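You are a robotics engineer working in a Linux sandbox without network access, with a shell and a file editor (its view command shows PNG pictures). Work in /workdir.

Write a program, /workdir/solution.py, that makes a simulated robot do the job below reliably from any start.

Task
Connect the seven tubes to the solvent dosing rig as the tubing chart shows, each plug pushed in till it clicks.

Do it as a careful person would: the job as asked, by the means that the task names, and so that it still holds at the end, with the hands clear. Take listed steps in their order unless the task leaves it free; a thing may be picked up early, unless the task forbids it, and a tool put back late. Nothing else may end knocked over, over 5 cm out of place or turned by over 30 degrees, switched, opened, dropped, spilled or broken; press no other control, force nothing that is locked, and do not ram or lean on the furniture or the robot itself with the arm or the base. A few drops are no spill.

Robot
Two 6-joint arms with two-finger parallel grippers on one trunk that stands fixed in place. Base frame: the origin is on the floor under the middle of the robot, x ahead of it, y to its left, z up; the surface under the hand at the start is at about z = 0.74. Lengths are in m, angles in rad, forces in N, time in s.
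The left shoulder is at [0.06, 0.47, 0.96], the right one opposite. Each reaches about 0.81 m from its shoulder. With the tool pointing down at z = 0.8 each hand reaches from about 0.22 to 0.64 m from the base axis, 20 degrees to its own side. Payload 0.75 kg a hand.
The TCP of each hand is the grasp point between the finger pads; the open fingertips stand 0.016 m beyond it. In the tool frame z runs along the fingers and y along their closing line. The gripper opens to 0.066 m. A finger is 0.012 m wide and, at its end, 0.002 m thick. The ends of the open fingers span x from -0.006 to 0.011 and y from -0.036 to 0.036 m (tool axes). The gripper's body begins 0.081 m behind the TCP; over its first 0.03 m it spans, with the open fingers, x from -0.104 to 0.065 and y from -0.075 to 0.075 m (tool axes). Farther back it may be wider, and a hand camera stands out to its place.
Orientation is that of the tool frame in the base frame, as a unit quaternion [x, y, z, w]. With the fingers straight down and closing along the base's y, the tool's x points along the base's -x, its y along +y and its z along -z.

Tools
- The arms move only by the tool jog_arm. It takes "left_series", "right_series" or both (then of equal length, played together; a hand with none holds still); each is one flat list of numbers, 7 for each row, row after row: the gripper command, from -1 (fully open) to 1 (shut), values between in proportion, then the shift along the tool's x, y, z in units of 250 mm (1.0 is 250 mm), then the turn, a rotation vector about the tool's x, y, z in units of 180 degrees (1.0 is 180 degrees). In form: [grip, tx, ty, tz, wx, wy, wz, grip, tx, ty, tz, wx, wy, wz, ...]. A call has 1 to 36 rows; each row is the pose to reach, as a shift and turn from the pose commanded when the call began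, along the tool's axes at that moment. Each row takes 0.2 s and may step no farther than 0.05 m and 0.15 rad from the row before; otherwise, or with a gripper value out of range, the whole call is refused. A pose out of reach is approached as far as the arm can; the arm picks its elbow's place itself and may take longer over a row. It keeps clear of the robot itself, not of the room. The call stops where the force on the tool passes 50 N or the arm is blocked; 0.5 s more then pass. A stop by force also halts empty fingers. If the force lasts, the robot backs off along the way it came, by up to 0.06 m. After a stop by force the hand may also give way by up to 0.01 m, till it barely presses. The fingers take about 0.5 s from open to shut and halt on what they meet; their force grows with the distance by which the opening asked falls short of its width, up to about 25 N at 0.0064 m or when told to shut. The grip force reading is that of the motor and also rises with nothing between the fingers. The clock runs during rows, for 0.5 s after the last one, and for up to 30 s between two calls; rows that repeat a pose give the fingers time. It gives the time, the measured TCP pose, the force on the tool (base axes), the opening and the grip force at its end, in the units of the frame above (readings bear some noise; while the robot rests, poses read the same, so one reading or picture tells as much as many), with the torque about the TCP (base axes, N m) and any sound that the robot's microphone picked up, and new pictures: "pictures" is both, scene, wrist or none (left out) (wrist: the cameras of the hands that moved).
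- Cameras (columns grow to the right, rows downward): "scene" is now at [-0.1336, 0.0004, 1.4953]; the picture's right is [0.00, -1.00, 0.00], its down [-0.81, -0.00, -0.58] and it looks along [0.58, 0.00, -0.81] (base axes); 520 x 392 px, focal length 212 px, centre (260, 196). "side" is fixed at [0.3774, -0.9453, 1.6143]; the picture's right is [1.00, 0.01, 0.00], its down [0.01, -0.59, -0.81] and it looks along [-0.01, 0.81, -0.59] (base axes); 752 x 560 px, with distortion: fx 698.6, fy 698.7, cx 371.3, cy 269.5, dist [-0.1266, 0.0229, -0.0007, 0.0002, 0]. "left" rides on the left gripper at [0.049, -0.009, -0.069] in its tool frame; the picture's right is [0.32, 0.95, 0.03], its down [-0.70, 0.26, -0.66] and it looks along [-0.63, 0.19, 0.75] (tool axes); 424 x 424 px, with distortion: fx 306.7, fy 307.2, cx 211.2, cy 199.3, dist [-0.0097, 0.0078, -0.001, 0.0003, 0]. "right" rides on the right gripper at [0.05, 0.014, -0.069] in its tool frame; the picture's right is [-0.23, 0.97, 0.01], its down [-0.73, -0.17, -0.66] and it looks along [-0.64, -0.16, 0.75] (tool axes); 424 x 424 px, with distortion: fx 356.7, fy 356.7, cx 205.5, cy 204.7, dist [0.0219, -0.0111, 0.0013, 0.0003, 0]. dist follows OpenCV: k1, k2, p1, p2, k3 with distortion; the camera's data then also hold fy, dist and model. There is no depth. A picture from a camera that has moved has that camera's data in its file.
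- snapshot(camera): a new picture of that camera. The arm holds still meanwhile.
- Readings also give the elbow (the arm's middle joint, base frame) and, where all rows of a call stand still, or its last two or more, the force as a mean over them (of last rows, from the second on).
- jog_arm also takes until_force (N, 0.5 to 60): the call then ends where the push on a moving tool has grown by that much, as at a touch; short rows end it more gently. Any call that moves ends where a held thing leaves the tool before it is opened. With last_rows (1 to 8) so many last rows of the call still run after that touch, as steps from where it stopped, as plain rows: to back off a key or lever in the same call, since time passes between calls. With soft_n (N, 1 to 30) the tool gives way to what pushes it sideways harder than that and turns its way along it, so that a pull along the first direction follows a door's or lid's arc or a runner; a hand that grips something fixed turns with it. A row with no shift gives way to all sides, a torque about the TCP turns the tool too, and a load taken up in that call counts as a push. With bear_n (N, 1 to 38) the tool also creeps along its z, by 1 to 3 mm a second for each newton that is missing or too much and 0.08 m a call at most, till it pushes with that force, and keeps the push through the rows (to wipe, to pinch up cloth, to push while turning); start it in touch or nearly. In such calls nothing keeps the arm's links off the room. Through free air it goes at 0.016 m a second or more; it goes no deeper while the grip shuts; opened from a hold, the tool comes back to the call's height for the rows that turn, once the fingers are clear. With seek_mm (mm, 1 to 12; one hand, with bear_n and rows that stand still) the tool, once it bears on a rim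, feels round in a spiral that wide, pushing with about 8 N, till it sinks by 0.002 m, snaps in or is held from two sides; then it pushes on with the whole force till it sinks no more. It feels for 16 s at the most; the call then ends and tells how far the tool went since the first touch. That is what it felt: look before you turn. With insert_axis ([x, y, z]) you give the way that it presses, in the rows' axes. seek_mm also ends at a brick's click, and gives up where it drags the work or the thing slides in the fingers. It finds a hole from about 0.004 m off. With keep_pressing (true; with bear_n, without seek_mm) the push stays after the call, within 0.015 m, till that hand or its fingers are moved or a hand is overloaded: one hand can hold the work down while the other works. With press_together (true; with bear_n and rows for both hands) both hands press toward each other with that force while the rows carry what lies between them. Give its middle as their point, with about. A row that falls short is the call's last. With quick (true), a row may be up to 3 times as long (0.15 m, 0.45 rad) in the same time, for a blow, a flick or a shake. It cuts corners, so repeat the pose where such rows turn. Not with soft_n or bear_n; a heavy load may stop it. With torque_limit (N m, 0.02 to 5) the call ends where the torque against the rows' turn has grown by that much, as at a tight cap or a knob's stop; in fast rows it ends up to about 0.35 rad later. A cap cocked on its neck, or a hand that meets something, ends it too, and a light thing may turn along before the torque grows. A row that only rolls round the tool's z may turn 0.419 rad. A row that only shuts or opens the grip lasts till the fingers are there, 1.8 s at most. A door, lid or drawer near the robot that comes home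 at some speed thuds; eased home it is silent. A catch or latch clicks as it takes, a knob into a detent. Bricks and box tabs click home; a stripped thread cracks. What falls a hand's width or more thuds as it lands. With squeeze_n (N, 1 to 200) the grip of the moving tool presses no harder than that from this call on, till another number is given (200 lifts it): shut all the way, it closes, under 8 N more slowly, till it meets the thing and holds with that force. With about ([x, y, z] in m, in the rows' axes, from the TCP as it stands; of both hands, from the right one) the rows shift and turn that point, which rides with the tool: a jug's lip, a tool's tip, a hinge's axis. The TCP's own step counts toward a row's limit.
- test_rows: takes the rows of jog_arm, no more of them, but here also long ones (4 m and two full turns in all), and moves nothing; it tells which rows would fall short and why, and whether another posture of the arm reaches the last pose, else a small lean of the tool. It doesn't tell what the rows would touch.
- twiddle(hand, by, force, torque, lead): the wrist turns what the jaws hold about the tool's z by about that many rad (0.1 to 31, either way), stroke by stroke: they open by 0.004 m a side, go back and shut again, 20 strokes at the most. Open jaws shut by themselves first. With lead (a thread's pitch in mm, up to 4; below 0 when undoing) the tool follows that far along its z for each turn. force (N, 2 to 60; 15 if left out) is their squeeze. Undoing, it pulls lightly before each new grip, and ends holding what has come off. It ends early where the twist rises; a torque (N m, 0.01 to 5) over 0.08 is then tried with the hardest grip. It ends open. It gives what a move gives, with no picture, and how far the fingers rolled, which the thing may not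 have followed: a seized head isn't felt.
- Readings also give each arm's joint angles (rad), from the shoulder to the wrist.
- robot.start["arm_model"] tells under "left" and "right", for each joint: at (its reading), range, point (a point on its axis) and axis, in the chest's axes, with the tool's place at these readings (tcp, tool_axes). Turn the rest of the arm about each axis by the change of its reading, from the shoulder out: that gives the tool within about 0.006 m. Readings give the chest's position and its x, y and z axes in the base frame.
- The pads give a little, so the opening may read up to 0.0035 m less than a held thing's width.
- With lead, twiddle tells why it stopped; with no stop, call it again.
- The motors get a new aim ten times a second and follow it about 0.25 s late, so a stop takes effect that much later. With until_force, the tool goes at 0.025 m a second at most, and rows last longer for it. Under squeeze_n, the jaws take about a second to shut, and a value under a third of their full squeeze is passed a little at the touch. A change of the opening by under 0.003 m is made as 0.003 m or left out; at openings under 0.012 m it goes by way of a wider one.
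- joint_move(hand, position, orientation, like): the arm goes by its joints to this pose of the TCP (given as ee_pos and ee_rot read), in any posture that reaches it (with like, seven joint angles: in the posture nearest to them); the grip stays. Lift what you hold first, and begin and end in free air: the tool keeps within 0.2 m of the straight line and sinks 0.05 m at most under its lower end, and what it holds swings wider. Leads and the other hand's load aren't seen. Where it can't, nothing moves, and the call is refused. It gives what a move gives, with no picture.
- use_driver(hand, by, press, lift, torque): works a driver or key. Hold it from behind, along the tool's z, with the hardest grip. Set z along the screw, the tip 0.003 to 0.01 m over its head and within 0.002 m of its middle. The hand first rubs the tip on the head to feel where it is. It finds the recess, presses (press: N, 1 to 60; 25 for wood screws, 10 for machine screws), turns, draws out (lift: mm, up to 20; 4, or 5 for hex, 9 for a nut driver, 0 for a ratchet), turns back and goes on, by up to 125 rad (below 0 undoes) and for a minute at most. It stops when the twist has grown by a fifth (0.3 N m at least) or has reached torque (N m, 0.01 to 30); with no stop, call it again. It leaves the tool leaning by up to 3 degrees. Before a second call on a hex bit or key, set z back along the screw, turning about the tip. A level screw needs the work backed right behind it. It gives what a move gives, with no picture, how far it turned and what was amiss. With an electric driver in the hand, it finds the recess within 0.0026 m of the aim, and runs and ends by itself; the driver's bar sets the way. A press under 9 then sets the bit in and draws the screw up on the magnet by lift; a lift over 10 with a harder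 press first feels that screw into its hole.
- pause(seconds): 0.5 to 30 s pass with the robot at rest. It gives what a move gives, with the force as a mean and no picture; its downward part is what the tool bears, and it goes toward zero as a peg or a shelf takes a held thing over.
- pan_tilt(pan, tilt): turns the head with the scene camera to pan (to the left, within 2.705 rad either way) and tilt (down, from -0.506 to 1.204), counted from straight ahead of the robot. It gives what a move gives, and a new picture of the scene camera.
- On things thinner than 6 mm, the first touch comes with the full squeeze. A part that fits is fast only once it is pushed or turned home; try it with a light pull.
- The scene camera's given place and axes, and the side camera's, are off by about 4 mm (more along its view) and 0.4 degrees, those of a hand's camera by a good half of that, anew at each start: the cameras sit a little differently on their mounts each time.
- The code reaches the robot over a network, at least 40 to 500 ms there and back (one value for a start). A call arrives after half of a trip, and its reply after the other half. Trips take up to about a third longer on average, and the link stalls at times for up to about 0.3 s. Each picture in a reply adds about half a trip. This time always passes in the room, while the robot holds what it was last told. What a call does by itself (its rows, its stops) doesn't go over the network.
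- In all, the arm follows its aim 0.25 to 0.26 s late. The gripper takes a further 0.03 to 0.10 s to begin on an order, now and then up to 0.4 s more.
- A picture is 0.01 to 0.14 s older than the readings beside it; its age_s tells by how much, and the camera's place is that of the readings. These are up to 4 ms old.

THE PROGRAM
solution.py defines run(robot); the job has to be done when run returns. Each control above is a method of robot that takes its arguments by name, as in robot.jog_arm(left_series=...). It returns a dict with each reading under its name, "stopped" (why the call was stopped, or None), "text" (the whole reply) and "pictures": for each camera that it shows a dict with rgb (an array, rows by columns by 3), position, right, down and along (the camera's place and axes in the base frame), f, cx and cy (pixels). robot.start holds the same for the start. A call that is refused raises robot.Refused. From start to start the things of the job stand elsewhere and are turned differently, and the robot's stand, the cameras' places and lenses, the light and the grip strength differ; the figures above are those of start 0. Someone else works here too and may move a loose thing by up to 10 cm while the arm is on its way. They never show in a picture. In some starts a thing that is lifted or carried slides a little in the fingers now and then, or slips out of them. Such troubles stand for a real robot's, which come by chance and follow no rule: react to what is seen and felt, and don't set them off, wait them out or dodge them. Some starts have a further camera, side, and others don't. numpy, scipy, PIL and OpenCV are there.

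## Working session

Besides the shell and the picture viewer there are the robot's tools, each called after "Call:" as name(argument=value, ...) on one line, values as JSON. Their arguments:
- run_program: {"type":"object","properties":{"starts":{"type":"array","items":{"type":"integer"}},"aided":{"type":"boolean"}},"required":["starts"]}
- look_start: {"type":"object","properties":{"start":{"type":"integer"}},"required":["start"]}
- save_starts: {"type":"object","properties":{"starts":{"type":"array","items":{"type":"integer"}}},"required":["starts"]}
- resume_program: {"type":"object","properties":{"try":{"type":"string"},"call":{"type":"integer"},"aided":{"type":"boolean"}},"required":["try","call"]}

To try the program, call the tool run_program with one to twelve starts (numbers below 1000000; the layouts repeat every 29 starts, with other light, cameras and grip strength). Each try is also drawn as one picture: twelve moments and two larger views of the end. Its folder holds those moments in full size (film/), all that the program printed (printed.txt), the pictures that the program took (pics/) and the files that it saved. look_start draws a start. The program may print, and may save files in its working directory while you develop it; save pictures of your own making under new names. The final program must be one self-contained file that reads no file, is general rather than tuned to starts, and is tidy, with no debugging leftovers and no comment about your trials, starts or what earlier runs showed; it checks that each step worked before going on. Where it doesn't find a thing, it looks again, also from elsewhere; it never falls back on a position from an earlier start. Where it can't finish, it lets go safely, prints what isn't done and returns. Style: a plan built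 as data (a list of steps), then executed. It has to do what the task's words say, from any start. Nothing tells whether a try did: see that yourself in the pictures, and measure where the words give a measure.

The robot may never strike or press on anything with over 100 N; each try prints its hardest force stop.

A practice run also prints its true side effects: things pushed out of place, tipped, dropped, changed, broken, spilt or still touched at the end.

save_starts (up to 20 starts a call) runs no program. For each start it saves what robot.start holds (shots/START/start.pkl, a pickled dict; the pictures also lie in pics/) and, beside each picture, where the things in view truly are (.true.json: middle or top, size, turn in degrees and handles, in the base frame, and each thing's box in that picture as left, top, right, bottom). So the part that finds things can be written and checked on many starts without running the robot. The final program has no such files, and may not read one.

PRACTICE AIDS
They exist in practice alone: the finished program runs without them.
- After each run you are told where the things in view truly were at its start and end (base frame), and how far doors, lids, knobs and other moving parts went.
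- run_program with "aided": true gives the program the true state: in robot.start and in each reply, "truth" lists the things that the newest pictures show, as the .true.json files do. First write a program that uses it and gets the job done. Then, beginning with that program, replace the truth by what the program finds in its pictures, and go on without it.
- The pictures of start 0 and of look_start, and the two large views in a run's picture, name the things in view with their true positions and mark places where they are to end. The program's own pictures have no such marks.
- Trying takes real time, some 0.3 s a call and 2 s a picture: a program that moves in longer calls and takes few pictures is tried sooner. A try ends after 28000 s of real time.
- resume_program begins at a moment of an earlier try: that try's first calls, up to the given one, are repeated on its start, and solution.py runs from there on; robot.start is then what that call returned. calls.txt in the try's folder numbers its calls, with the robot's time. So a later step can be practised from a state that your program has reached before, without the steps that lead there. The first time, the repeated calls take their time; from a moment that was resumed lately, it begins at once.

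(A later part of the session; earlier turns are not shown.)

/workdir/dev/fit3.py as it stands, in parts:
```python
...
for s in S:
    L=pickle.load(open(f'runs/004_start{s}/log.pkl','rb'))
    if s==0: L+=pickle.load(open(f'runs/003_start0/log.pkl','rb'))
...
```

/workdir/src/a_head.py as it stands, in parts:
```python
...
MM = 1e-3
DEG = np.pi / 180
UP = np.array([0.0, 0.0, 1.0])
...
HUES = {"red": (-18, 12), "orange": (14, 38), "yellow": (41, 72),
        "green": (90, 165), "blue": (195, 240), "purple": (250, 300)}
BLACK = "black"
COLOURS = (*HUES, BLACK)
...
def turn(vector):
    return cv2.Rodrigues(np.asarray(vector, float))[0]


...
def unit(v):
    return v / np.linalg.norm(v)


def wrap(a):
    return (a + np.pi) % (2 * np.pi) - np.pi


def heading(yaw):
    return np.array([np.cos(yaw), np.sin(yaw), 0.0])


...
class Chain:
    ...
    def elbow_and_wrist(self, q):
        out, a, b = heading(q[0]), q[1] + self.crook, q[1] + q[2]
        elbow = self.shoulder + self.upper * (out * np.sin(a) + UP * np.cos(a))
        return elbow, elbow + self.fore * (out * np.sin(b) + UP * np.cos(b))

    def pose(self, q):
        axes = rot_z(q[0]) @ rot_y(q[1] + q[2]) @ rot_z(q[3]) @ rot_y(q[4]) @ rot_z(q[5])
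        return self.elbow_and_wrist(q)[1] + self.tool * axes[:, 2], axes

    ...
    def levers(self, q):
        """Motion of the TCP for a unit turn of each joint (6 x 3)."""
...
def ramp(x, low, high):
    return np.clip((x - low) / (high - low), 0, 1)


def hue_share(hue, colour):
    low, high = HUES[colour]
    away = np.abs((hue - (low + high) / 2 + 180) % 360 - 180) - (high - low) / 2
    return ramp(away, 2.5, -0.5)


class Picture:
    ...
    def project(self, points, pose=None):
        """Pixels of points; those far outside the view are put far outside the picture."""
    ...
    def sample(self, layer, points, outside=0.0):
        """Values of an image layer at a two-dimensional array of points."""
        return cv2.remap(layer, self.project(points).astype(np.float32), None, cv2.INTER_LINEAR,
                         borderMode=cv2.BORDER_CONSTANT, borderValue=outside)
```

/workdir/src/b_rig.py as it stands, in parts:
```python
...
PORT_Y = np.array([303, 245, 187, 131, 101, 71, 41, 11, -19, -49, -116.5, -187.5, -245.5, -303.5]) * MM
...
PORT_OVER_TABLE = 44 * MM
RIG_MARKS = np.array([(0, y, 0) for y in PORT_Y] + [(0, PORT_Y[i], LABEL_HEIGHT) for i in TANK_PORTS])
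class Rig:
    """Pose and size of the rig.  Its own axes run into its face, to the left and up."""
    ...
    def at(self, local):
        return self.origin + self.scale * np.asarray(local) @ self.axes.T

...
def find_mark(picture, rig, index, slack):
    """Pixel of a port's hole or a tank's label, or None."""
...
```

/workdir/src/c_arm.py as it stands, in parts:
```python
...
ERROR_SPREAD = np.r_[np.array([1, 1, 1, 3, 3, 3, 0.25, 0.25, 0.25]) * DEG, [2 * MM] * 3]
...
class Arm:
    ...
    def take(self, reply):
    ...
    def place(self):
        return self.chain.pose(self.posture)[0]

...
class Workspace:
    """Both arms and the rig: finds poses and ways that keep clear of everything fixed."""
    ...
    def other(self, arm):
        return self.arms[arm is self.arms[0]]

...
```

View /workdir/v/b.png

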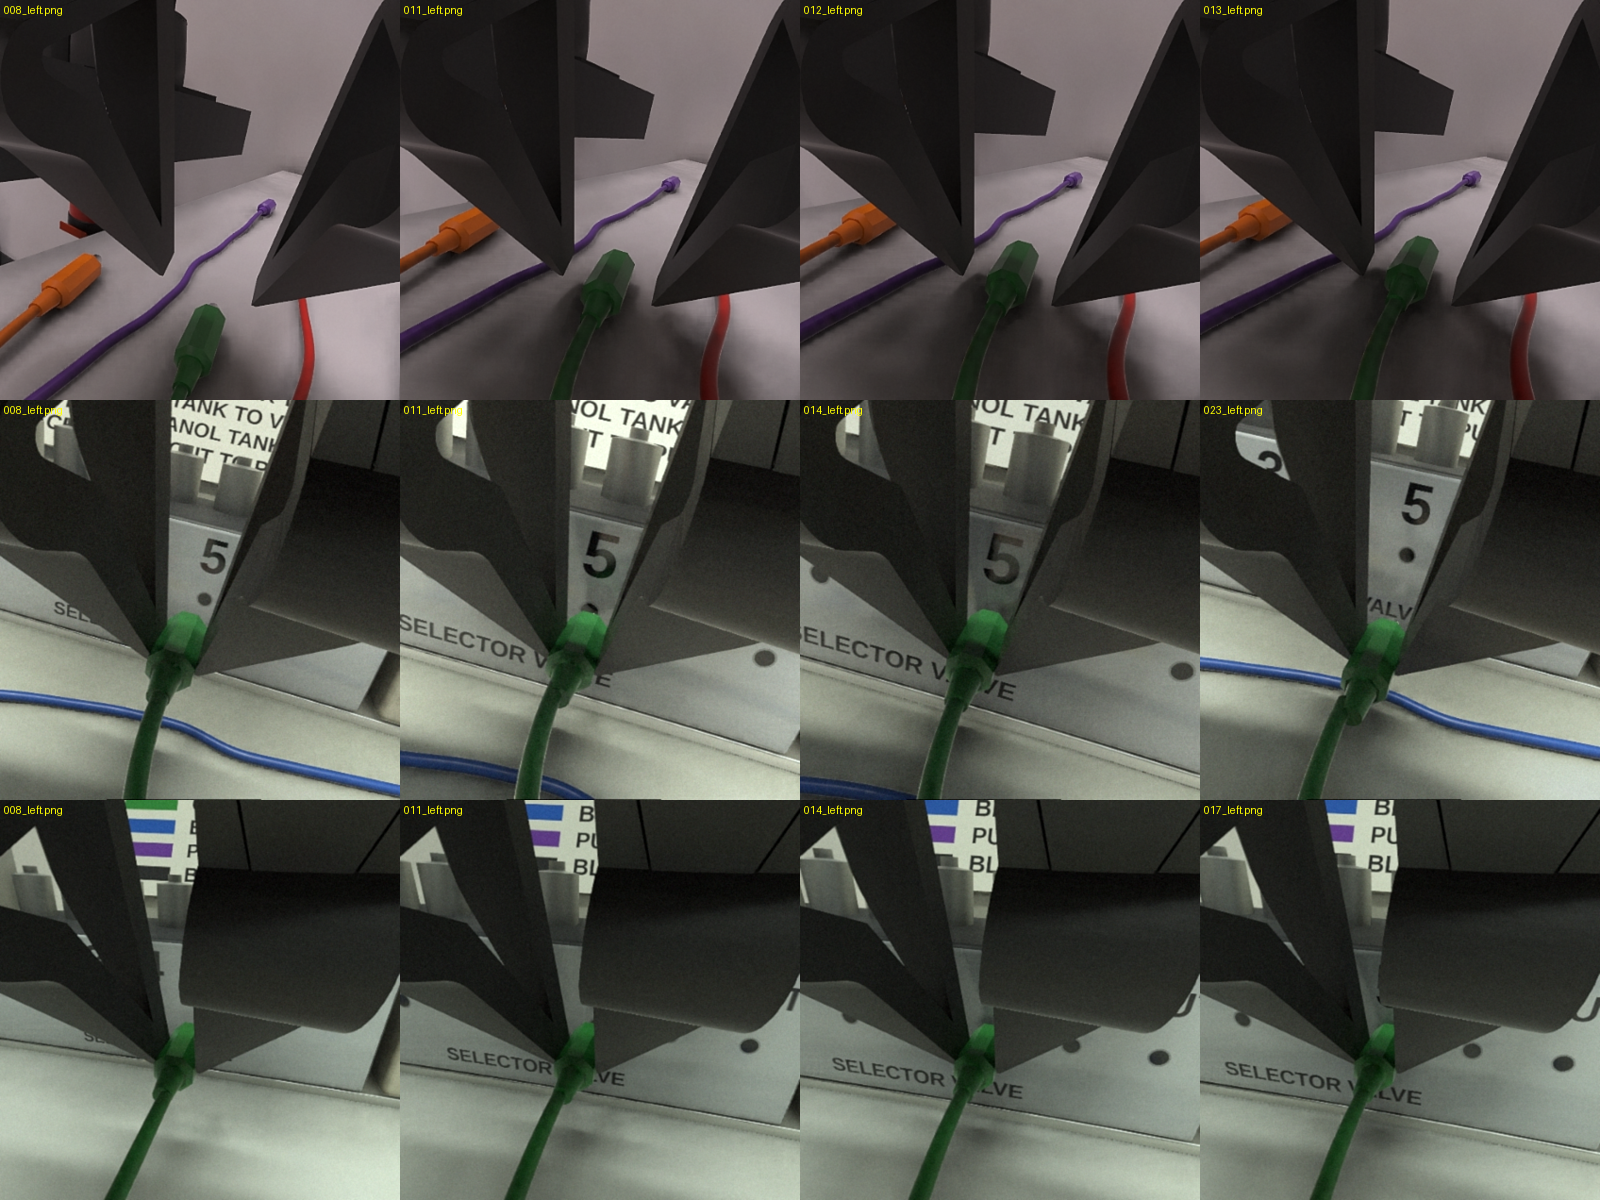

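```bash
cd /workdir; ls runs/009_start23/pics | grep png | tr '\n' ' '; ls -la runs/009_start23; df -h . | tail -1
```

```text
000_left.png 000_right.png 000_scene.png 000_side.png 003_scene.png 004_left.png 005_left.png 007_left.png 008_left.png 009_left.png 011_left.png 012_left.png 013_left.png 015_left.png 016_left.png 018_left.png 019_left.png 021_left.png 022_left.png 024_left.png 025_left.png 026_left.png 028_left.png 030_right.png 031_right.png 033_right.png 034_right.png 035_right.png 037_right.png 038_right.png 039_right.png 041_right.png 042_right.png 044_right.png 045_right.png 047_right.png 048_right.png 049_right.png 051_right.png 052_right.png 054_scene.png total 1728
drwxr-xr-x  4 agent agent    4096 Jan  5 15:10 .
drwxr-xr-x 20 agent agent    4096 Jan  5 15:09 ..
-rw-r--r--  1 agent agent     697 Jan  1  1970 calls.txt
drwxr-xr-x  2 agent agent    4096 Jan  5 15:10 film
-rw-r--r--  1 agent agent 1124833 Jan  1  1970 film.png
-rw-r--r--  1 agent agent  583756 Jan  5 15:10 log.pkl
-rw-r--r--  1 agent agent    3375 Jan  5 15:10 out.txt
drwxr-xr-x  2 agent agent    4096 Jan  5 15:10 pics
-rw-r--r--  1 agent agent       0 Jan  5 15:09 printed.txt
-rw-r--r--  1 agent agent   30293 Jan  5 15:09 solution.py
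/dev/vda        252G  1.9G   80G   3% /
```

```bash
cd /workdir; cat > dev/load.py <<'E'
import pickle,sys,json,time,glob,os
for _f in sorted(glob.glob('/workdir/src/*.py')): exec(compile(open(_f).read(),_f,'exec'))
np.set_printoptions(precision=3,suppress=True,linewidth=200)
def note(*a,**k): pass
class Try:
    def __init__(s,name):
        s.d=f'/workdir/runs/{name}'; s.name=name; s.log,s.notes=pickle.load(open(s.d+'/log.pkl','rb')); s.file={}
        for c in ('left','right','scene'):
            F=sorted(glob.glob(f'{s.d}/pics/*_{c}.png'),key=lambda f:int(os.path.basename(f).split('_')[0])); I=[i for i,l in enumerate(s.log) if c in l[2]['pictures']]
            for i,f in zip(I,F): s.file[i,c]=f
        s.start=s.log[0][2]; s.sp=Workspace(s)
        c=[n for n in s.notes if n[1]=='cal'][-1][2]; s.sp.rig=s.rig=Rig(c['rig'])
        for a,e,f in zip(s.sp.arms,c['err'],c['fingers']): a.error=e; a.fingers=f
        s.out=open(s.d+'/out.txt').read().split('\n')
    def calls(s,word): return [int(l[1:].split()[0]) for l in s.out if word in l and l.startswith('[')]
    def rgb(s,i,c): return cv2.imread(s.file[i,c])[...,::-1].copy()
    def arm(s,i):
        n,k,o=s.log[i]; a=s.sp.arms['right_series' in k or k.get('hand')=='right' or k.get('camera')=='right']
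        while 'left_ee_pos' not in s.log[i][2]: i-=1
        for b in s.sp.arms: b.take(s.log[i][2])
        return a
    def view(s,i):
        a=s.arm(i); a.reply=dict(pictures={a.name:dict(s.log[i][2]['pictures'][a.name],rgb=s.rgb(i,a.name))}); v=a.view(); v.raw=s.rgb(i,a.name); return v
def tile(ims,cols,out='v/a.png',size=None,labels=None):
    ims=[np.uint8(np.clip(i*255,0,255)) if i.dtype!=np.uint8 else i for i in ims]; ims=[np.dstack([i]*3) if i.ndim==2 else i for i in ims]
    if size: ims=[cv2.resize(i,size,interpolation=cv2.INTER_CUBIC if size[0]>i.shape[1] else cv2.INTER_AREA) for i in ims]
    ims=[i.copy() for i in ims]
    for i,l in zip(ims,labels or []): cv2.putText(i,str(l),(3,13),0,0.45,(255,0,255),1)
    ims+=[ims[0]*0]*(-len(ims)%cols); cv2.imwrite('/workdir/'+out,np.vstack([np.hstack(ims[i:i+cols]) for i in range(0,len(ims),cols)])[...,::-1])
E
cat > dev/show.py <<'E'
exec(open('/workdir/dev/load.py').read())
ims=[];L=[]
for a in sys.argv[3:]:
    if '_' in a: T=Try(a); continue
    lo,_,hi=a.partition('-')
    for (i,c),f in sorted(T.file.items()):
        if int(lo)<=i<=int(hi or lo): im=T.rgb(i,c); ims.append(im if c=='scene' else im[::-1,::-1]); L.append(f'{T.name[9:]} {i} {c}')
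tile(ims,int(sys.argv[1]),size=(int(sys.argv[2]),)*2,labels=L)
E
python3 dev/show.py 4 380 009_start23 13 30 009_start6 13 30 009_start23 14-16 31 009_start15 14 15 17 18
```

```text
(no output)
```

View /workdir/v/a.png

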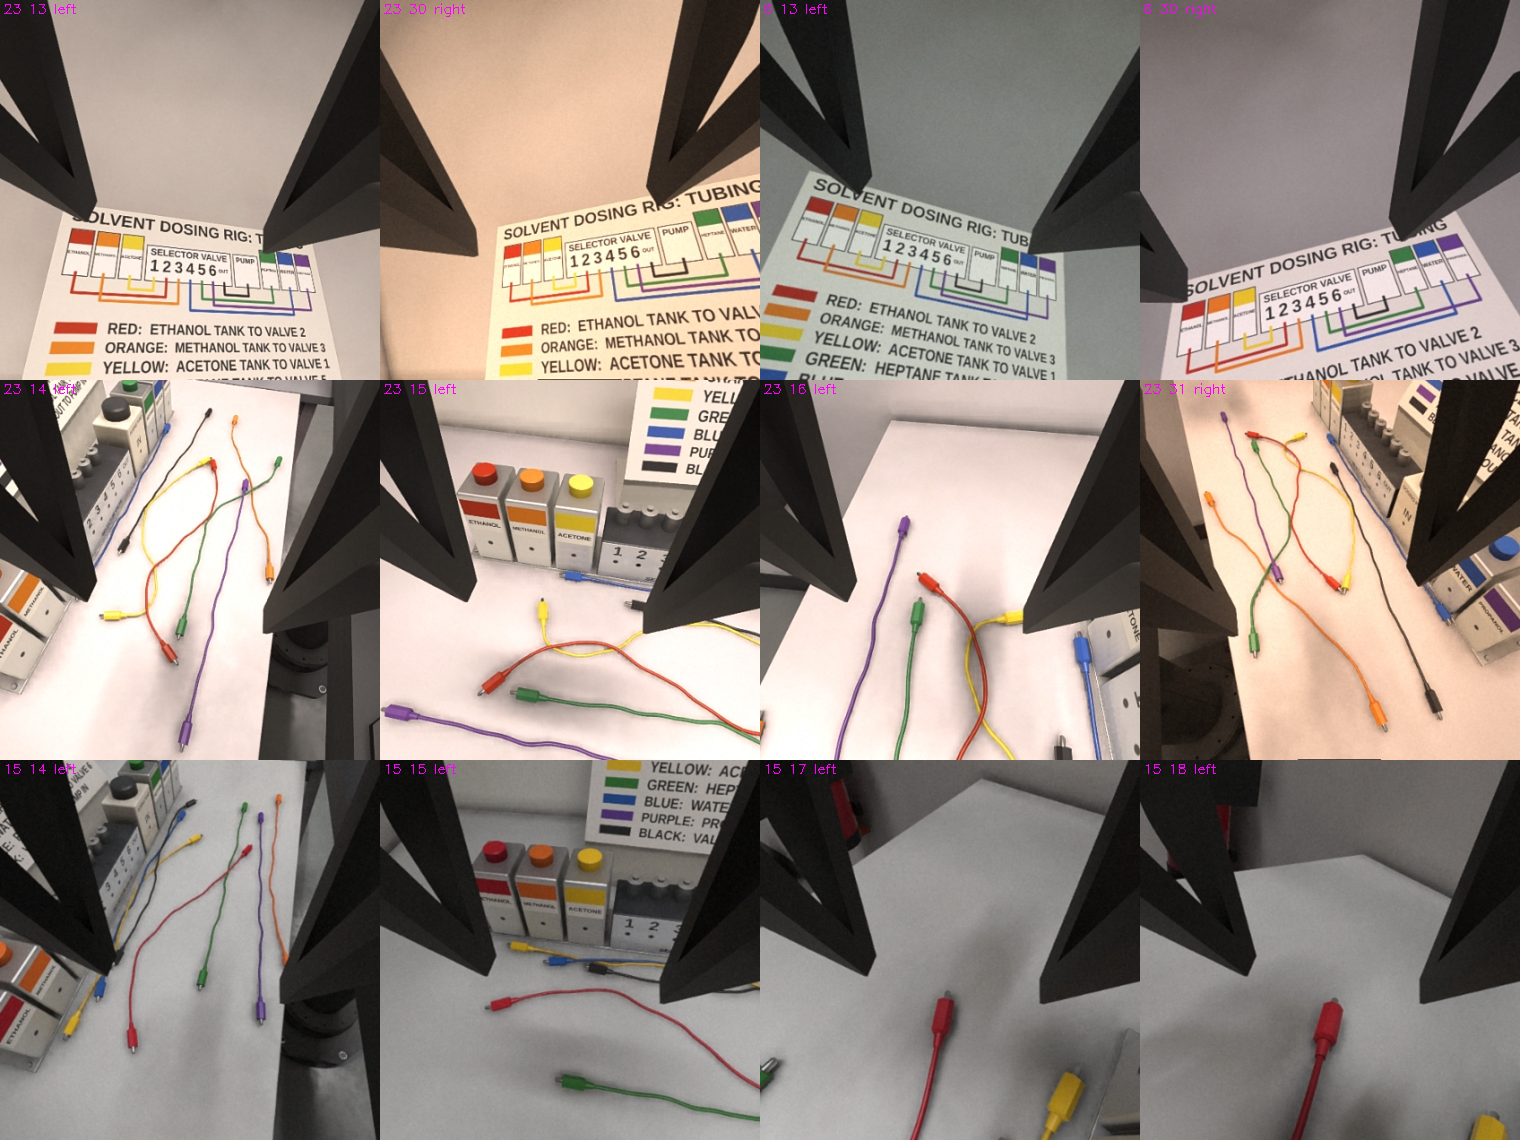

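```bash
cd /workdir; sed -i 's/^from scipy.optimize import .*/from scipy.optimize import least_squares\nfrom scipy.signal import find_peaks/; s/^from dataclasses import .*/from collections import Counter\nfrom dataclasses import dataclass/' src/a_head.py; cat > src/d_see.py <<'E'


# ---------------------------------------------------------------------- chart

def read_chart(view, rig):
    """Tube colour for each port, left to right, or None.

    The chart draws the ports in a row with a coloured lead hanging from each,
    so a level cut just below them meets every colour exactly twice.
    """
    rise, y = np.meshgrid(np.arange(0.08, 0.36, MM), np.arange(0.3, -0.3, -0.5 * MM), indexing="ij")
    paper = cv2.blur(cv2.dilate(cv2.blur(view.rgb, (3, 3)), np.ones((13, 13))), (13, 13))
    readings = Counter()
    for slope in np.arange(-0.08, 0.081, 0.005):
        cuts = view.sample(view.rgb / (paper + 1e-3), rig.at(np.stack([0.1 + 0.7 * rise, y, rise + slope * y], -1)), (1, 1, 1))
        hues = cv2.cvtColor(cuts, cv2.COLOR_RGB2HSV)[..., 0]
        for cut, hue in zip(cuts, hues):
            ink = 1 - cut.min(1)
            leads, shape = find_peaks(ink, prominence=0.13, width=0)
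            if len(leads) == len(PORT_Y) and shape["widths"].max() < 20 and np.corrcoef(-leads, PORT_Y)[0, 1] > 0.998:
                colours = tuple(BLACK if np.ptp(cut[i]) < 0.2 * ink[i]
                                else min(HUES, key=lambda c: abs(wrap((hue[i] - np.mean(HUES[c])) * DEG))) for i in leads)
                if all(colours.count(colour) == 2 for colour in COLOURS):
                    readings[colours] += 1
    return max(readings, key=readings.get) if readings else None


# ---------------------------------------------------------------------- plugs

# Parts of a plug as (place along its axis, radius) at both ends, from the plug's middle.
BODY = np.array([(-12.2, 6.7), (12.2, 6.7)]) * MM
TAIL = np.array([(-20.7, 3.4), (-12.2, 3.9)]) * MM
STUB = np.array([(-32.0, 2.0), (-20.7, 2.0)]) * MM
PIN_TIP, PLUG_HEIGHT = 20.7 * MM, 6.3 * MM
CELL = 1.5 * MM
FIELD = np.stack(np.meshgrid(np.arange(-0.45, -0.004, CELL), np.arange(-0.6, 0.6, CELL), [-PORT_OVER_TABLE],
                             indexing="ij"), -1)[:, :, 0]


@dataclass(eq=False)
class Plug:
    colour: str
    place: np.ndarray
    yaw: float
    match: float
    view: Picture

    @property
    def blur(self):
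        """About how well its place is known: the length on the table of a pixel."""
        ray = self.view.place - self.place
        return ray @ ray / ray[2] / self.view.focal[0]


def shares(view):
    """For each tube colour, how much each pixel of a view looks like it."""
    if not hasattr(view, "shares"):
        vivid = view.chroma / (view.value + 0.04)
        view.shares = {colour: hue_share(view.hue, colour) * ramp(vivid, 0.14, 0.36) for colour in HUES}
        ground = cv2.blur(cv2.morphologyEx(view.grey, cv2.MORPH_CLOSE, np.ones((45, 45))), (15, 15))
        view.shares[BLACK] = ramp(view.value / (ground + 1e-3), 0.62, 0.38) * ramp(vivid, 0.34, 0.2)
        for layer in view.shares.values():
            layer[view.fingers] = 0
    return view.shares


def cover(view, pixels, place, axis, part, grow=0.0):
    """How much of each pixel a round part of a plug covers."""
    side = unit(np.array([-axis[1], axis[0], 0.0]))
    angles = np.arange(12) * np.pi / 6
    ring = np.outer(np.cos(angles), side) + np.outer(np.sin(angles), unit(UP - axis * axis[2]))
    outline = view.project(np.concatenate([place + along * axis + radius * ring for along, radius in part]))
    corners = outline[cv2.convexHull(outline.astype(np.float32), returnPoints=False)[:, 0]]
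    edges = np.roll(corners, -1, 0) - corners
    normals = edges[:, ::-1] * (1, -1) / (np.linalg.norm(edges, axis=1, keepdims=True) + 1e-9)
    return ramp((pixels @ normals.T - (corners * normals).sum(1)).max(1) - grow, 1.2, -1.2)


def window(view, place, reach):
    """The pixels round a place that the fingers don't hide, and pixels per metre there."""
    density = view.focal[0] / np.linalg.norm(place - view.place)
    middle, half, stride = view.project(place), reach * density + 3, int(density / 1500) + 1
    ticks = [np.arange(max(0, int(m - half)), min(size, int(m + half)), stride) for m, size in zip(middle, view.grey.shape[::-1])]
    pixels = np.stack(np.meshgrid(*ticks), -1).reshape(-1, 2)
    return pixels[~view.fingers[pixels[:, 1], pixels[:, 0]]], density


def fit_plug(view, rig, colour, guess):
    """The plug of that colour lying near guess, fitted by its outline; match tells how well."""
    pixels, density = window(view, guess, 0.04)
    seen = shares(view)[colour][pixels[:, 1], pixels[:, 0]]

    def parts(x, grow=0.0):
        return [cover(view, pixels, guess + (x[0] * MM, x[1] * MM, 0), heading(x[2]), part * rig.scale, grow)
                for part in (BODY, TAIL, STUB)]

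    def misses(x):
        body, tail, stub = parts(x)
        return np.maximum(np.maximum(body, tail), 0.6 * stub) - seen

    yaw = min(np.arange(16) * np.pi / 8, key=lambda a: np.square(misses((0, 0, a))).sum())
    fits = [least_squares(misses, (0, 0, a), x_scale=(1, 1, 0.08), method="lm", max_nfev=28) for a in (yaw, yaw + np.pi)]
    x = min(fits, key=lambda fit: fit.cost).x
    body, tail, _ = parts(x)
    halo = parts(x, 1.5 + 6 * MM * density)[0] * (1 - np.max(parts(x, 1 + 1.5 * MM * density), axis=0))
    filled, tailed, spilt = (seen @ area / (area.sum() + 1) for area in (body, tail * (1 - body), halo))
    whole = min(1.0, body.sum() * (int(density / 1500) + 1) ** 2 / (270 * (MM * density) ** 2))
    return Plug(colour, guess + (x[0] * MM, x[1] * MM, 0), wrap(x[2]), whole * (0.8 * filled + 0.2 * tailed) - spilt, view)


def find_plugs(view, rig, colours, near=None):
    """All plugs of these colours that lie on the table in a view, or only those near a place."""
    points = rig.at(FIELD + PLUG_HEIGHT * UP)
    plugs = []
    for colour in colours:
        width = cv2.distanceTransform(np.uint8(view.sample(cv2.blur(shares(view)[colour], (3, 3)), points) > 0.5), cv2.DIST_L2, 5) * CELL
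        blobs, count = ndimage.label(width > 4.2 * MM)
        labels = np.arange(1, count + 1)
        for widest, cell in zip(ndimage.maximum(width, blobs, labels), ndimage.center_of_mass(width ** 4, blobs, labels)):
            guess = points[round(cell[0]), round(cell[1])]
            ray = view.place - guess
            if widest < 15 * MM and ray[2] > 0.5 * np.linalg.norm(ray) and (near is None or np.linalg.norm(guess - near) < 0.13):
                plugs.append(fit_plug(view, rig, colour, guess))
    return [plug for plug in plugs if plug.match > 0.5]
E
cat > dev/t.py <<'E'
exec(open('/workdir/dev/load.py').read())
ims=[]
for s in (2,6,15,23,26,27):
    T=Try(f'009_start{s}'); S=T.calls('survey'); tr=[t for t in T.start['truth'] if 'plug' in t['name']]; print('==',s,'table err',round((T.rig.table+PLUG_HEIGHT*T.rig.scale-np.median([t['centre'][2] for t in tr]))*1e3,1))
    for i in (S[0],S[4]): t=time.time(); c=read_chart(T.view(i),T.rig); print(c and ''.join(x[0] if x!='black' else 'k' for x in c),round(time.time()-t,1),end=' ')
    print()
    for i in S[1:2]+S[5:6]+T.calls('close')[1::4]:
        v=T.view(i); t=time.time(); P=find_plugs(v,T.rig,COLOURS); E=[]
        for p in P:
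            c=[t for t in tr if t['name'].startswith(p.colour)]
            if len(c)==2:
                c=min(c,key=lambda t:np.linalg.norm(t['centre']-p.place)); E.append([*(p.place-c['centre'])[:2]*1e3,(p.yaw/DEG-c['yaw'])%180-90])
        print(i,len(P),''.join(p.colour[0] if p.colour!='black' else 'k' for p in P),round(time.time()-t,1),np.round(np.median(E,0),1),np.round(np.abs(E-np.median(E,0)).max(0),1),np.round(sorted(p.match for p in P)[:3],2))
        if i in S:
            im=v.raw.copy()
            for p in P: a,b=v.project([p.place,p.place+0.04*heading(p.yaw)]).astype(int); cv2.arrowedLine(im,tuple(a),tuple(b),(0,255,255),1)
            ims.append(im[::-1,::-1])
tile(ims,4,size=(380,380))
E
python3 dev/t.py
```

```text
== 2 table err -1.1
None 1.9 None 1.8 
14 12 rroyygbbppkk 2.8 [1.5 0.5 0. ] [1.2 2.2 1.3] [0.59 0.61 0.66]
31 18 rroooyyggbbpkkkkkk 3.2 [1.8 3.  0.3] [2.8 2.7 1.6] [0.52 0.53 0.57]
18 1 r 0.6 [1.3 1.7 0.3] [0. 0. 0.] [0.92]
35 4 rygb 1.1 [2.1 0.1 0.4] [0.4 1.1 0.8] [0.76 0.93 0.94]
== 6 table err -3.6
None 1.9 None 1.8 
14 15 rrooyyggbbppkkk 2.7 [-6.7 -4.7 -0.1] [1.8 1.6 5.2] [0.53 0.57 0.6 ]
31 15 rrroyyggbbppkkk 2.5 [-5.5 -3.2 -0.1] [1.8 3.5 7.8] [0.59 0.65 0.68]
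18 3 ryp 0.9 [-7.9 -0.9 -0.2] [0.8 0.6 0.6] [0.88 0.93 0.96]
35 3 rbb 1.7 [-6.3 -2.8  0.3] [1.  0.5 0.8] [0.91 0.92 0.92]
== 15 table err -1.3
None 1.9 royyrobgpkkgbp 1.8 
14 14 rryyyggbbppkkk 2.3 [3.5 0.2 0.5] [1.1 2.8 2.2] [0.51 0.61 0.61]
31 13 rroyygbbppkkk 2.1 [3.1 2.4 0.5] [2.9 1.9 2.2] [0.57 0.57 0.63]
18 3 ryy 0.8 [ 3.9  1.8 -0.2] [ 6.5  3.9 56.3] [0.71 0.76 0.9 ]
35 5 rgpkk 2.1 [2.3 1.2 1.2] [0.9 0.1 1.7] [0.73 0.78 0.82]
== 23 table err 1.2
None 1.9 None 2.0 
14 14 rrroyyggbppkkk 3.4 [-5.8 -1.1  0.5] [2.9 3.9 7.2] [0.5  0.54 0.55]
31 13 rrooyyggbbpkk 2.5 [-6.1 -0.1  0.5] [ 2.8  2.8 11.7] [0.59 0.6  0.65]
18 2 rg 0.7 [-5.5  0.4  3.3] [0.6 0.4 4.3] [0.83 0.89]
35 5 rrryy 2.1 [-6.4 -0.4 -0.7] [4.7 6.1 0.9] [0.69 0.71 0.75]
== 26 table err -0.5
None 2.0 None 2.0 
14 19 rroooooyyggbppkkkkk 5.2 [-4.4 -5.8 -0.4] [ 36.3 100.4  27.4] [0.5  0.51 0.56]
31 22 rroooooyyyyyyyyggbbppk 3.9 [-5.9 -3.7  0.3] [ 35.4 197.4  13. ] [0.51 0.51 0.52]
18 1 r 0.5 [-0.7 -1.9 -0.4] [0. 0. 0.] [0.9]
35 2 rk 0.6 [-2.1 -2.8  0.2] [0. 0. 0.] [0.83 0.92]
== 27 table err -3.6
royyrobgpkkgbp 2.1 None 2.2 
14 15 rrooyybbppkkkkk 4.0 [-5.2  1.7  0.2] [0.8 2.6 1.9] [0.51 0.51 0.62]
29 16 rrooyyyggbbppkkk 3.6 [-3.8  3.3  0.6] [1.2 7.7 7.7] [0.6  0.63 0.64]
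18 1 r 0.5 [-6.   2.1  0.2] [0. 0. 0.] [0.89]
35 3 ogb 1.0 [-5.9  1.1 -1.2] [0.5 0.9 1.1] [0.76 0.77 0.85]
```

View /workdir/v/a.png

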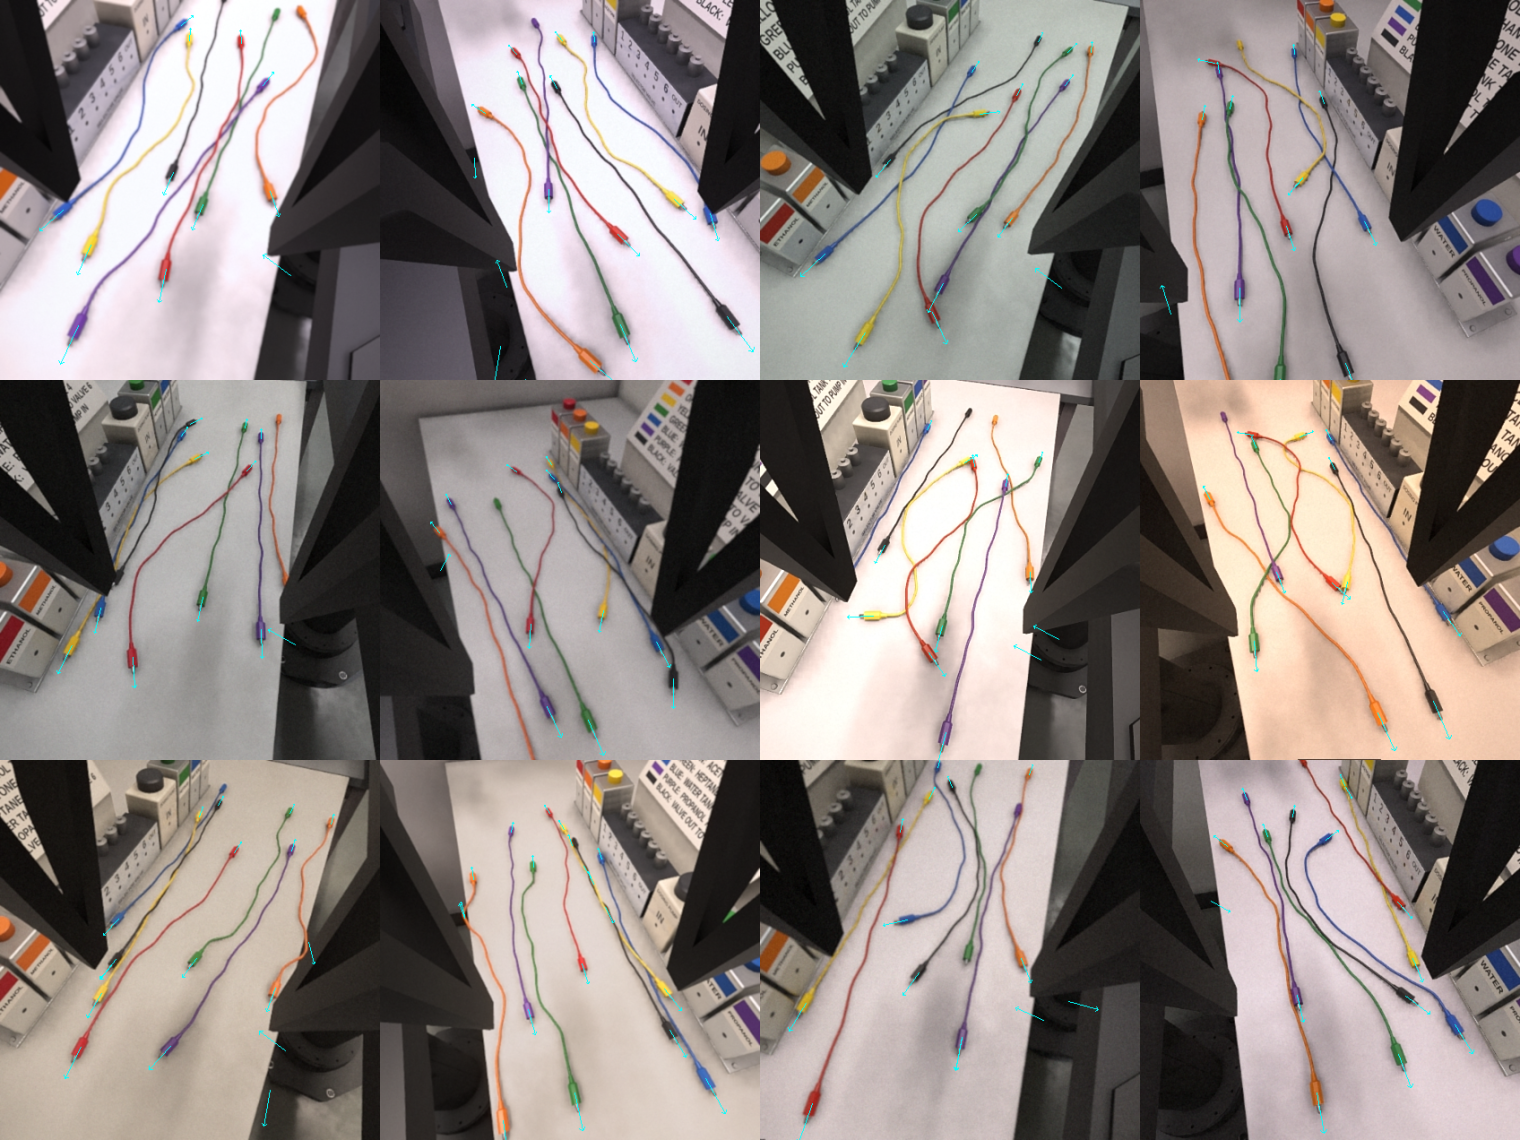

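```bash
cd /workdir; python3 - <<'E'
import re
s=open('src/d_see.py').read()
s=s.replace("ramp(view.value / (ground + 1e-3), 0.62, 0.38)","ramp(view.value / ground, 0.62, 0.38)").replace("np.ones((45, 45))), (15, 15))\n","np.ones((45, 45))), (15, 15))\n        ground = np.maximum(ground, 0.6 * np.percentile(view.grey, 85))\n")
s=s.replace("""    return [plug for plug in plugs if plug.match > 0.5]
""","""    return distinct(sorted((plug for plug in plugs if plug.match > 0.5), key=lambda plug: -plug.match))


def distinct(plugs, apart=0.011):
    \"\"\"The plugs without later sightings of the same one.\"\"\"
    kept = []
    for plug in plugs:
        if all(other.colour != plug.colour or np.linalg.norm(other.place - plug.place) > apart for other in kept):
            kept.append(plug)
    return kept
""")
open('src/d_see.py','w').write(s)
E
cat > dev/t.py <<'E'
exec(open('/workdir/dev/load.py').read())
ims=[]; D=[]
for s in (2,6,15,23,26,27):
    T=Try(f'009_start{s}'); S=T.calls('survey'); tr=[t for t in T.start['truth'] if 'plug' in t['name']]
    rise, y = np.meshgrid(np.arange(0.3, 0.12, -0.5*MM), np.arange(0.25, -0.25, -0.5 * MM), indexing="ij"); v=T.view(S[0])
    ims.append(v.sample(v.rgb,T.rig.at(np.stack([0.1 + 0.7 * rise, y, rise], -1))))
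    M=[];PL=[]
    for (i,c) in sorted(T.file):
        if i<4 or c=='scene': continue
        v=T.view(i); k=int(c=='right'); f={j:find_mark(v,T.rig,j,0.009) for j in range(20)}; f={j:p for j,p in f.items() if p is not None}
        if f: M.append((k,v,list(f),np.array(list(f.values())),i in T.calls('view ')))
        if i in S+T.calls('close'):
            X=[(t['centre'],v.project(p.place)) for p in find_plugs(v,T.rig,['red','green','blue','orange']) if p.match>0.7 and p.blur<0.002 for t in tr if t['name'].startswith(p.colour) and np.linalg.norm(t['centre']-p.place)<0.014]
            if X: PL.append((k,v,np.array([x[0] for x in X]),np.array([x[1] for x in X])))
    D.append((T,M,PL))
pickle.dump([(T.sp.arms[0].chain.__dict__,T.sp.arms[1].chain.__dict__,np.r_[T.rig.state,T.sp.arms[0].error,T.sp.arms[1].error],
  [(m[0],{k:getattr(m[1],k) for k in 'q mount focal centre dist'.split()},*m[2:]) for m in M],[(m[0],{k:getattr(m[1],k) for k in 'q mount focal centre dist'.split()},*m[2:]) for m in PL]) for T,M,PL in D],open('dev/obs.pkl','wb'))
tile(ims[:4],2,size=(750,270))
E
python3 dev/t.py
cat > dev/t2.py <<'E'
exec(open('/workdir/dev/load.py').read())
def mk(c,d): o=object.__new__(c); o.__dict__=d; return o
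for c0,c1,x0,M,PL in pickle.load(open('dev/obs.pkl','rb')):
    C=[mk(Chain,c0),mk(Chain,c1)]; M=[(m[0],mk(Picture,m[1]),*m[2:]) for m in M]; PL=[(m[0],mk(Picture,m[1]),*m[2:]) for m in PL]
    def cam(k,v,x):
        e=x[5+12*k:17+12*k]; q=v.q+e[:6]; g=x[29:]
        if not hasattr(v,'L'): L=C[k].levers(v.q)[:,2]; el,w=C[k].elbow_and_wrist(v.q); h=heading(v.q[0]); v.L=-0.4*L+0.6*np.array([0,(w-C[k].shoulder)@h,(w-el)@h,0,0,0])
        p,R=C[k].pose(q+v.L*g[[0,0,1,2,2,2]]); return p+R@(v.mount[0]+e[9:]),R@turn(e[6:9])@v.mount[1]
    for name,allv,truth,gs,w in (('base',0,0,1e-6,2.5),('allv',1,0,1e-6,2.5),('truth',1,1,1e-6,2.5),('grav',1,1,0.1,2.5)):
        pr=np.r_[x0[:5],np.zeros(27)]; pr[14:17]=x0[14:17]; pr[26:29]=x0[26:29]; es=ERROR_SPREAD.copy(); es[9:]=0.0004; sp=np.r_[.03,.03,.03,.1,.1,es,es,[gs]*3]
        mr=lambda x:np.concatenate([(v.project(Rig(x[:5]).at(RIG_MARKS[I]),cam(k,v,x))-U).ravel() for k,v,I,U,b in M if b or allv])
        pl=lambda x:np.concatenate([((v.project(X,cam(k,v,x))-U)*np.linalg.norm(X-cam(k,v,x)[0],axis=1)[:,None]/v.focal*1e3).ravel() for k,v,X,U in PL])
        f=least_squares(lambda x:np.r_[w*mr(x),pl(x)*1.5 if truth else [],(x-pr)/sp],np.r_[x0,0,0,0],x_scale=sp,loss='soft_l1',f_scale=1.5,max_nfev=20)
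        print(name,np.round(f.x[:5]*1e3,1),'marks %.2f plugs mm %.2f'%(np.median(abs(mr(f.x))),np.median(abs(pl(f.x)))),f.x[29:] if gs>.01 else '')
    print()
E
python3 dev/t2.py
```

```text
base [ 531.5  131.5  790.1   -7.2 1054.6] marks 0.16 plugs mm 1.32 
allv [ 531.2  131.7  791.1   -6.7 1054. ] marks 0.17 plugs mm 1.40 
truth [ 529.7  130.4  789.8   -9.8 1054.2] marks 0.19 plugs mm 0.36 
grav [ 529.8  130.4  789.7   -9.9 1054.2] marks 0.18 plugs mm 0.35 [-0.002 -0.007 -0.004]

base [540.2 161.1 772.7  35.5 992. ] marks 0.13 plugs mm 5.16 
allv [540.6 160.8 772.2  35.2 992.6] marks 0.16 plugs mm 5.08 
truth [546.6 162.6 774.3  36.  995.4] marks 0.29 plugs mm 0.71 
grav [546.4 162.7 774.6  35.8 995.4] marks 0.30 plugs mm 0.72 [ 0.008  0.013 -0.033]

base [ 562.2   86.1  776.1  -78.6 1050.5] marks 0.10 plugs mm 2.00 
allv [ 562.2   86.1  775.8  -79.2 1050.7] marks 0.12 plugs mm 1.52 
truth [ 559.9   85.6  775.6  -78.5 1049.9] marks 0.17 plugs mm 0.51 
grav [ 559.9   85.6  775.6  -78.5 1050. ] marks 0.15 plugs mm 0.57 [ 0.003 -0.02  -0.025]

base [ 561.1  140.7  795.2   14.8 1035.8] marks 0.20 plugs mm 3.08 
allv [ 561.   141.8  795.4   18.  1034.3] marks 0.22 plugs mm 2.76 
truth [ 565.3  141.8  793.2   16.6 1037.3] marks 0.31 plugs mm 0.86 
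grav [ 565.3  141.8  793.2   16.5 1036.6] marks 0.33 plugs mm 0.77 [-0.017  0.012 -0.008]

base [ 570.3   81.4  786.4  -90.1 1023.4] marks 0.12 plugs mm 2.21 
allv [ 570.3   80.8  786.5  -91.  1023.9] marks 0.12 plugs mm 2.41 
truth [ 572.4   83.1  787.1  -87.6 1024.6] marks 0.11 plugs mm 0.53 
grav [ 572.3   83.1  787.1  -87.8 1024.6] marks 0.12 plugs mm 0.48 [0.001 0.007 0.014]

base [ 545.9  155.   776.4   56.7 1039.7] marks 0.19 plugs mm 5.13 
allv [ 546.3  155.8  777.3   57.6 1039.8] marks 0.21 plugs mm 5.01 
truth [ 550.8  154.1  780.    56.1 1042.4] marks 0.37 plugs mm 0.78 
grav [ 550.9  154.1  780.1   55.8 1042.2] marks 0.35 plugs mm 0.73 [-0.003  0.04  -0.041]
```

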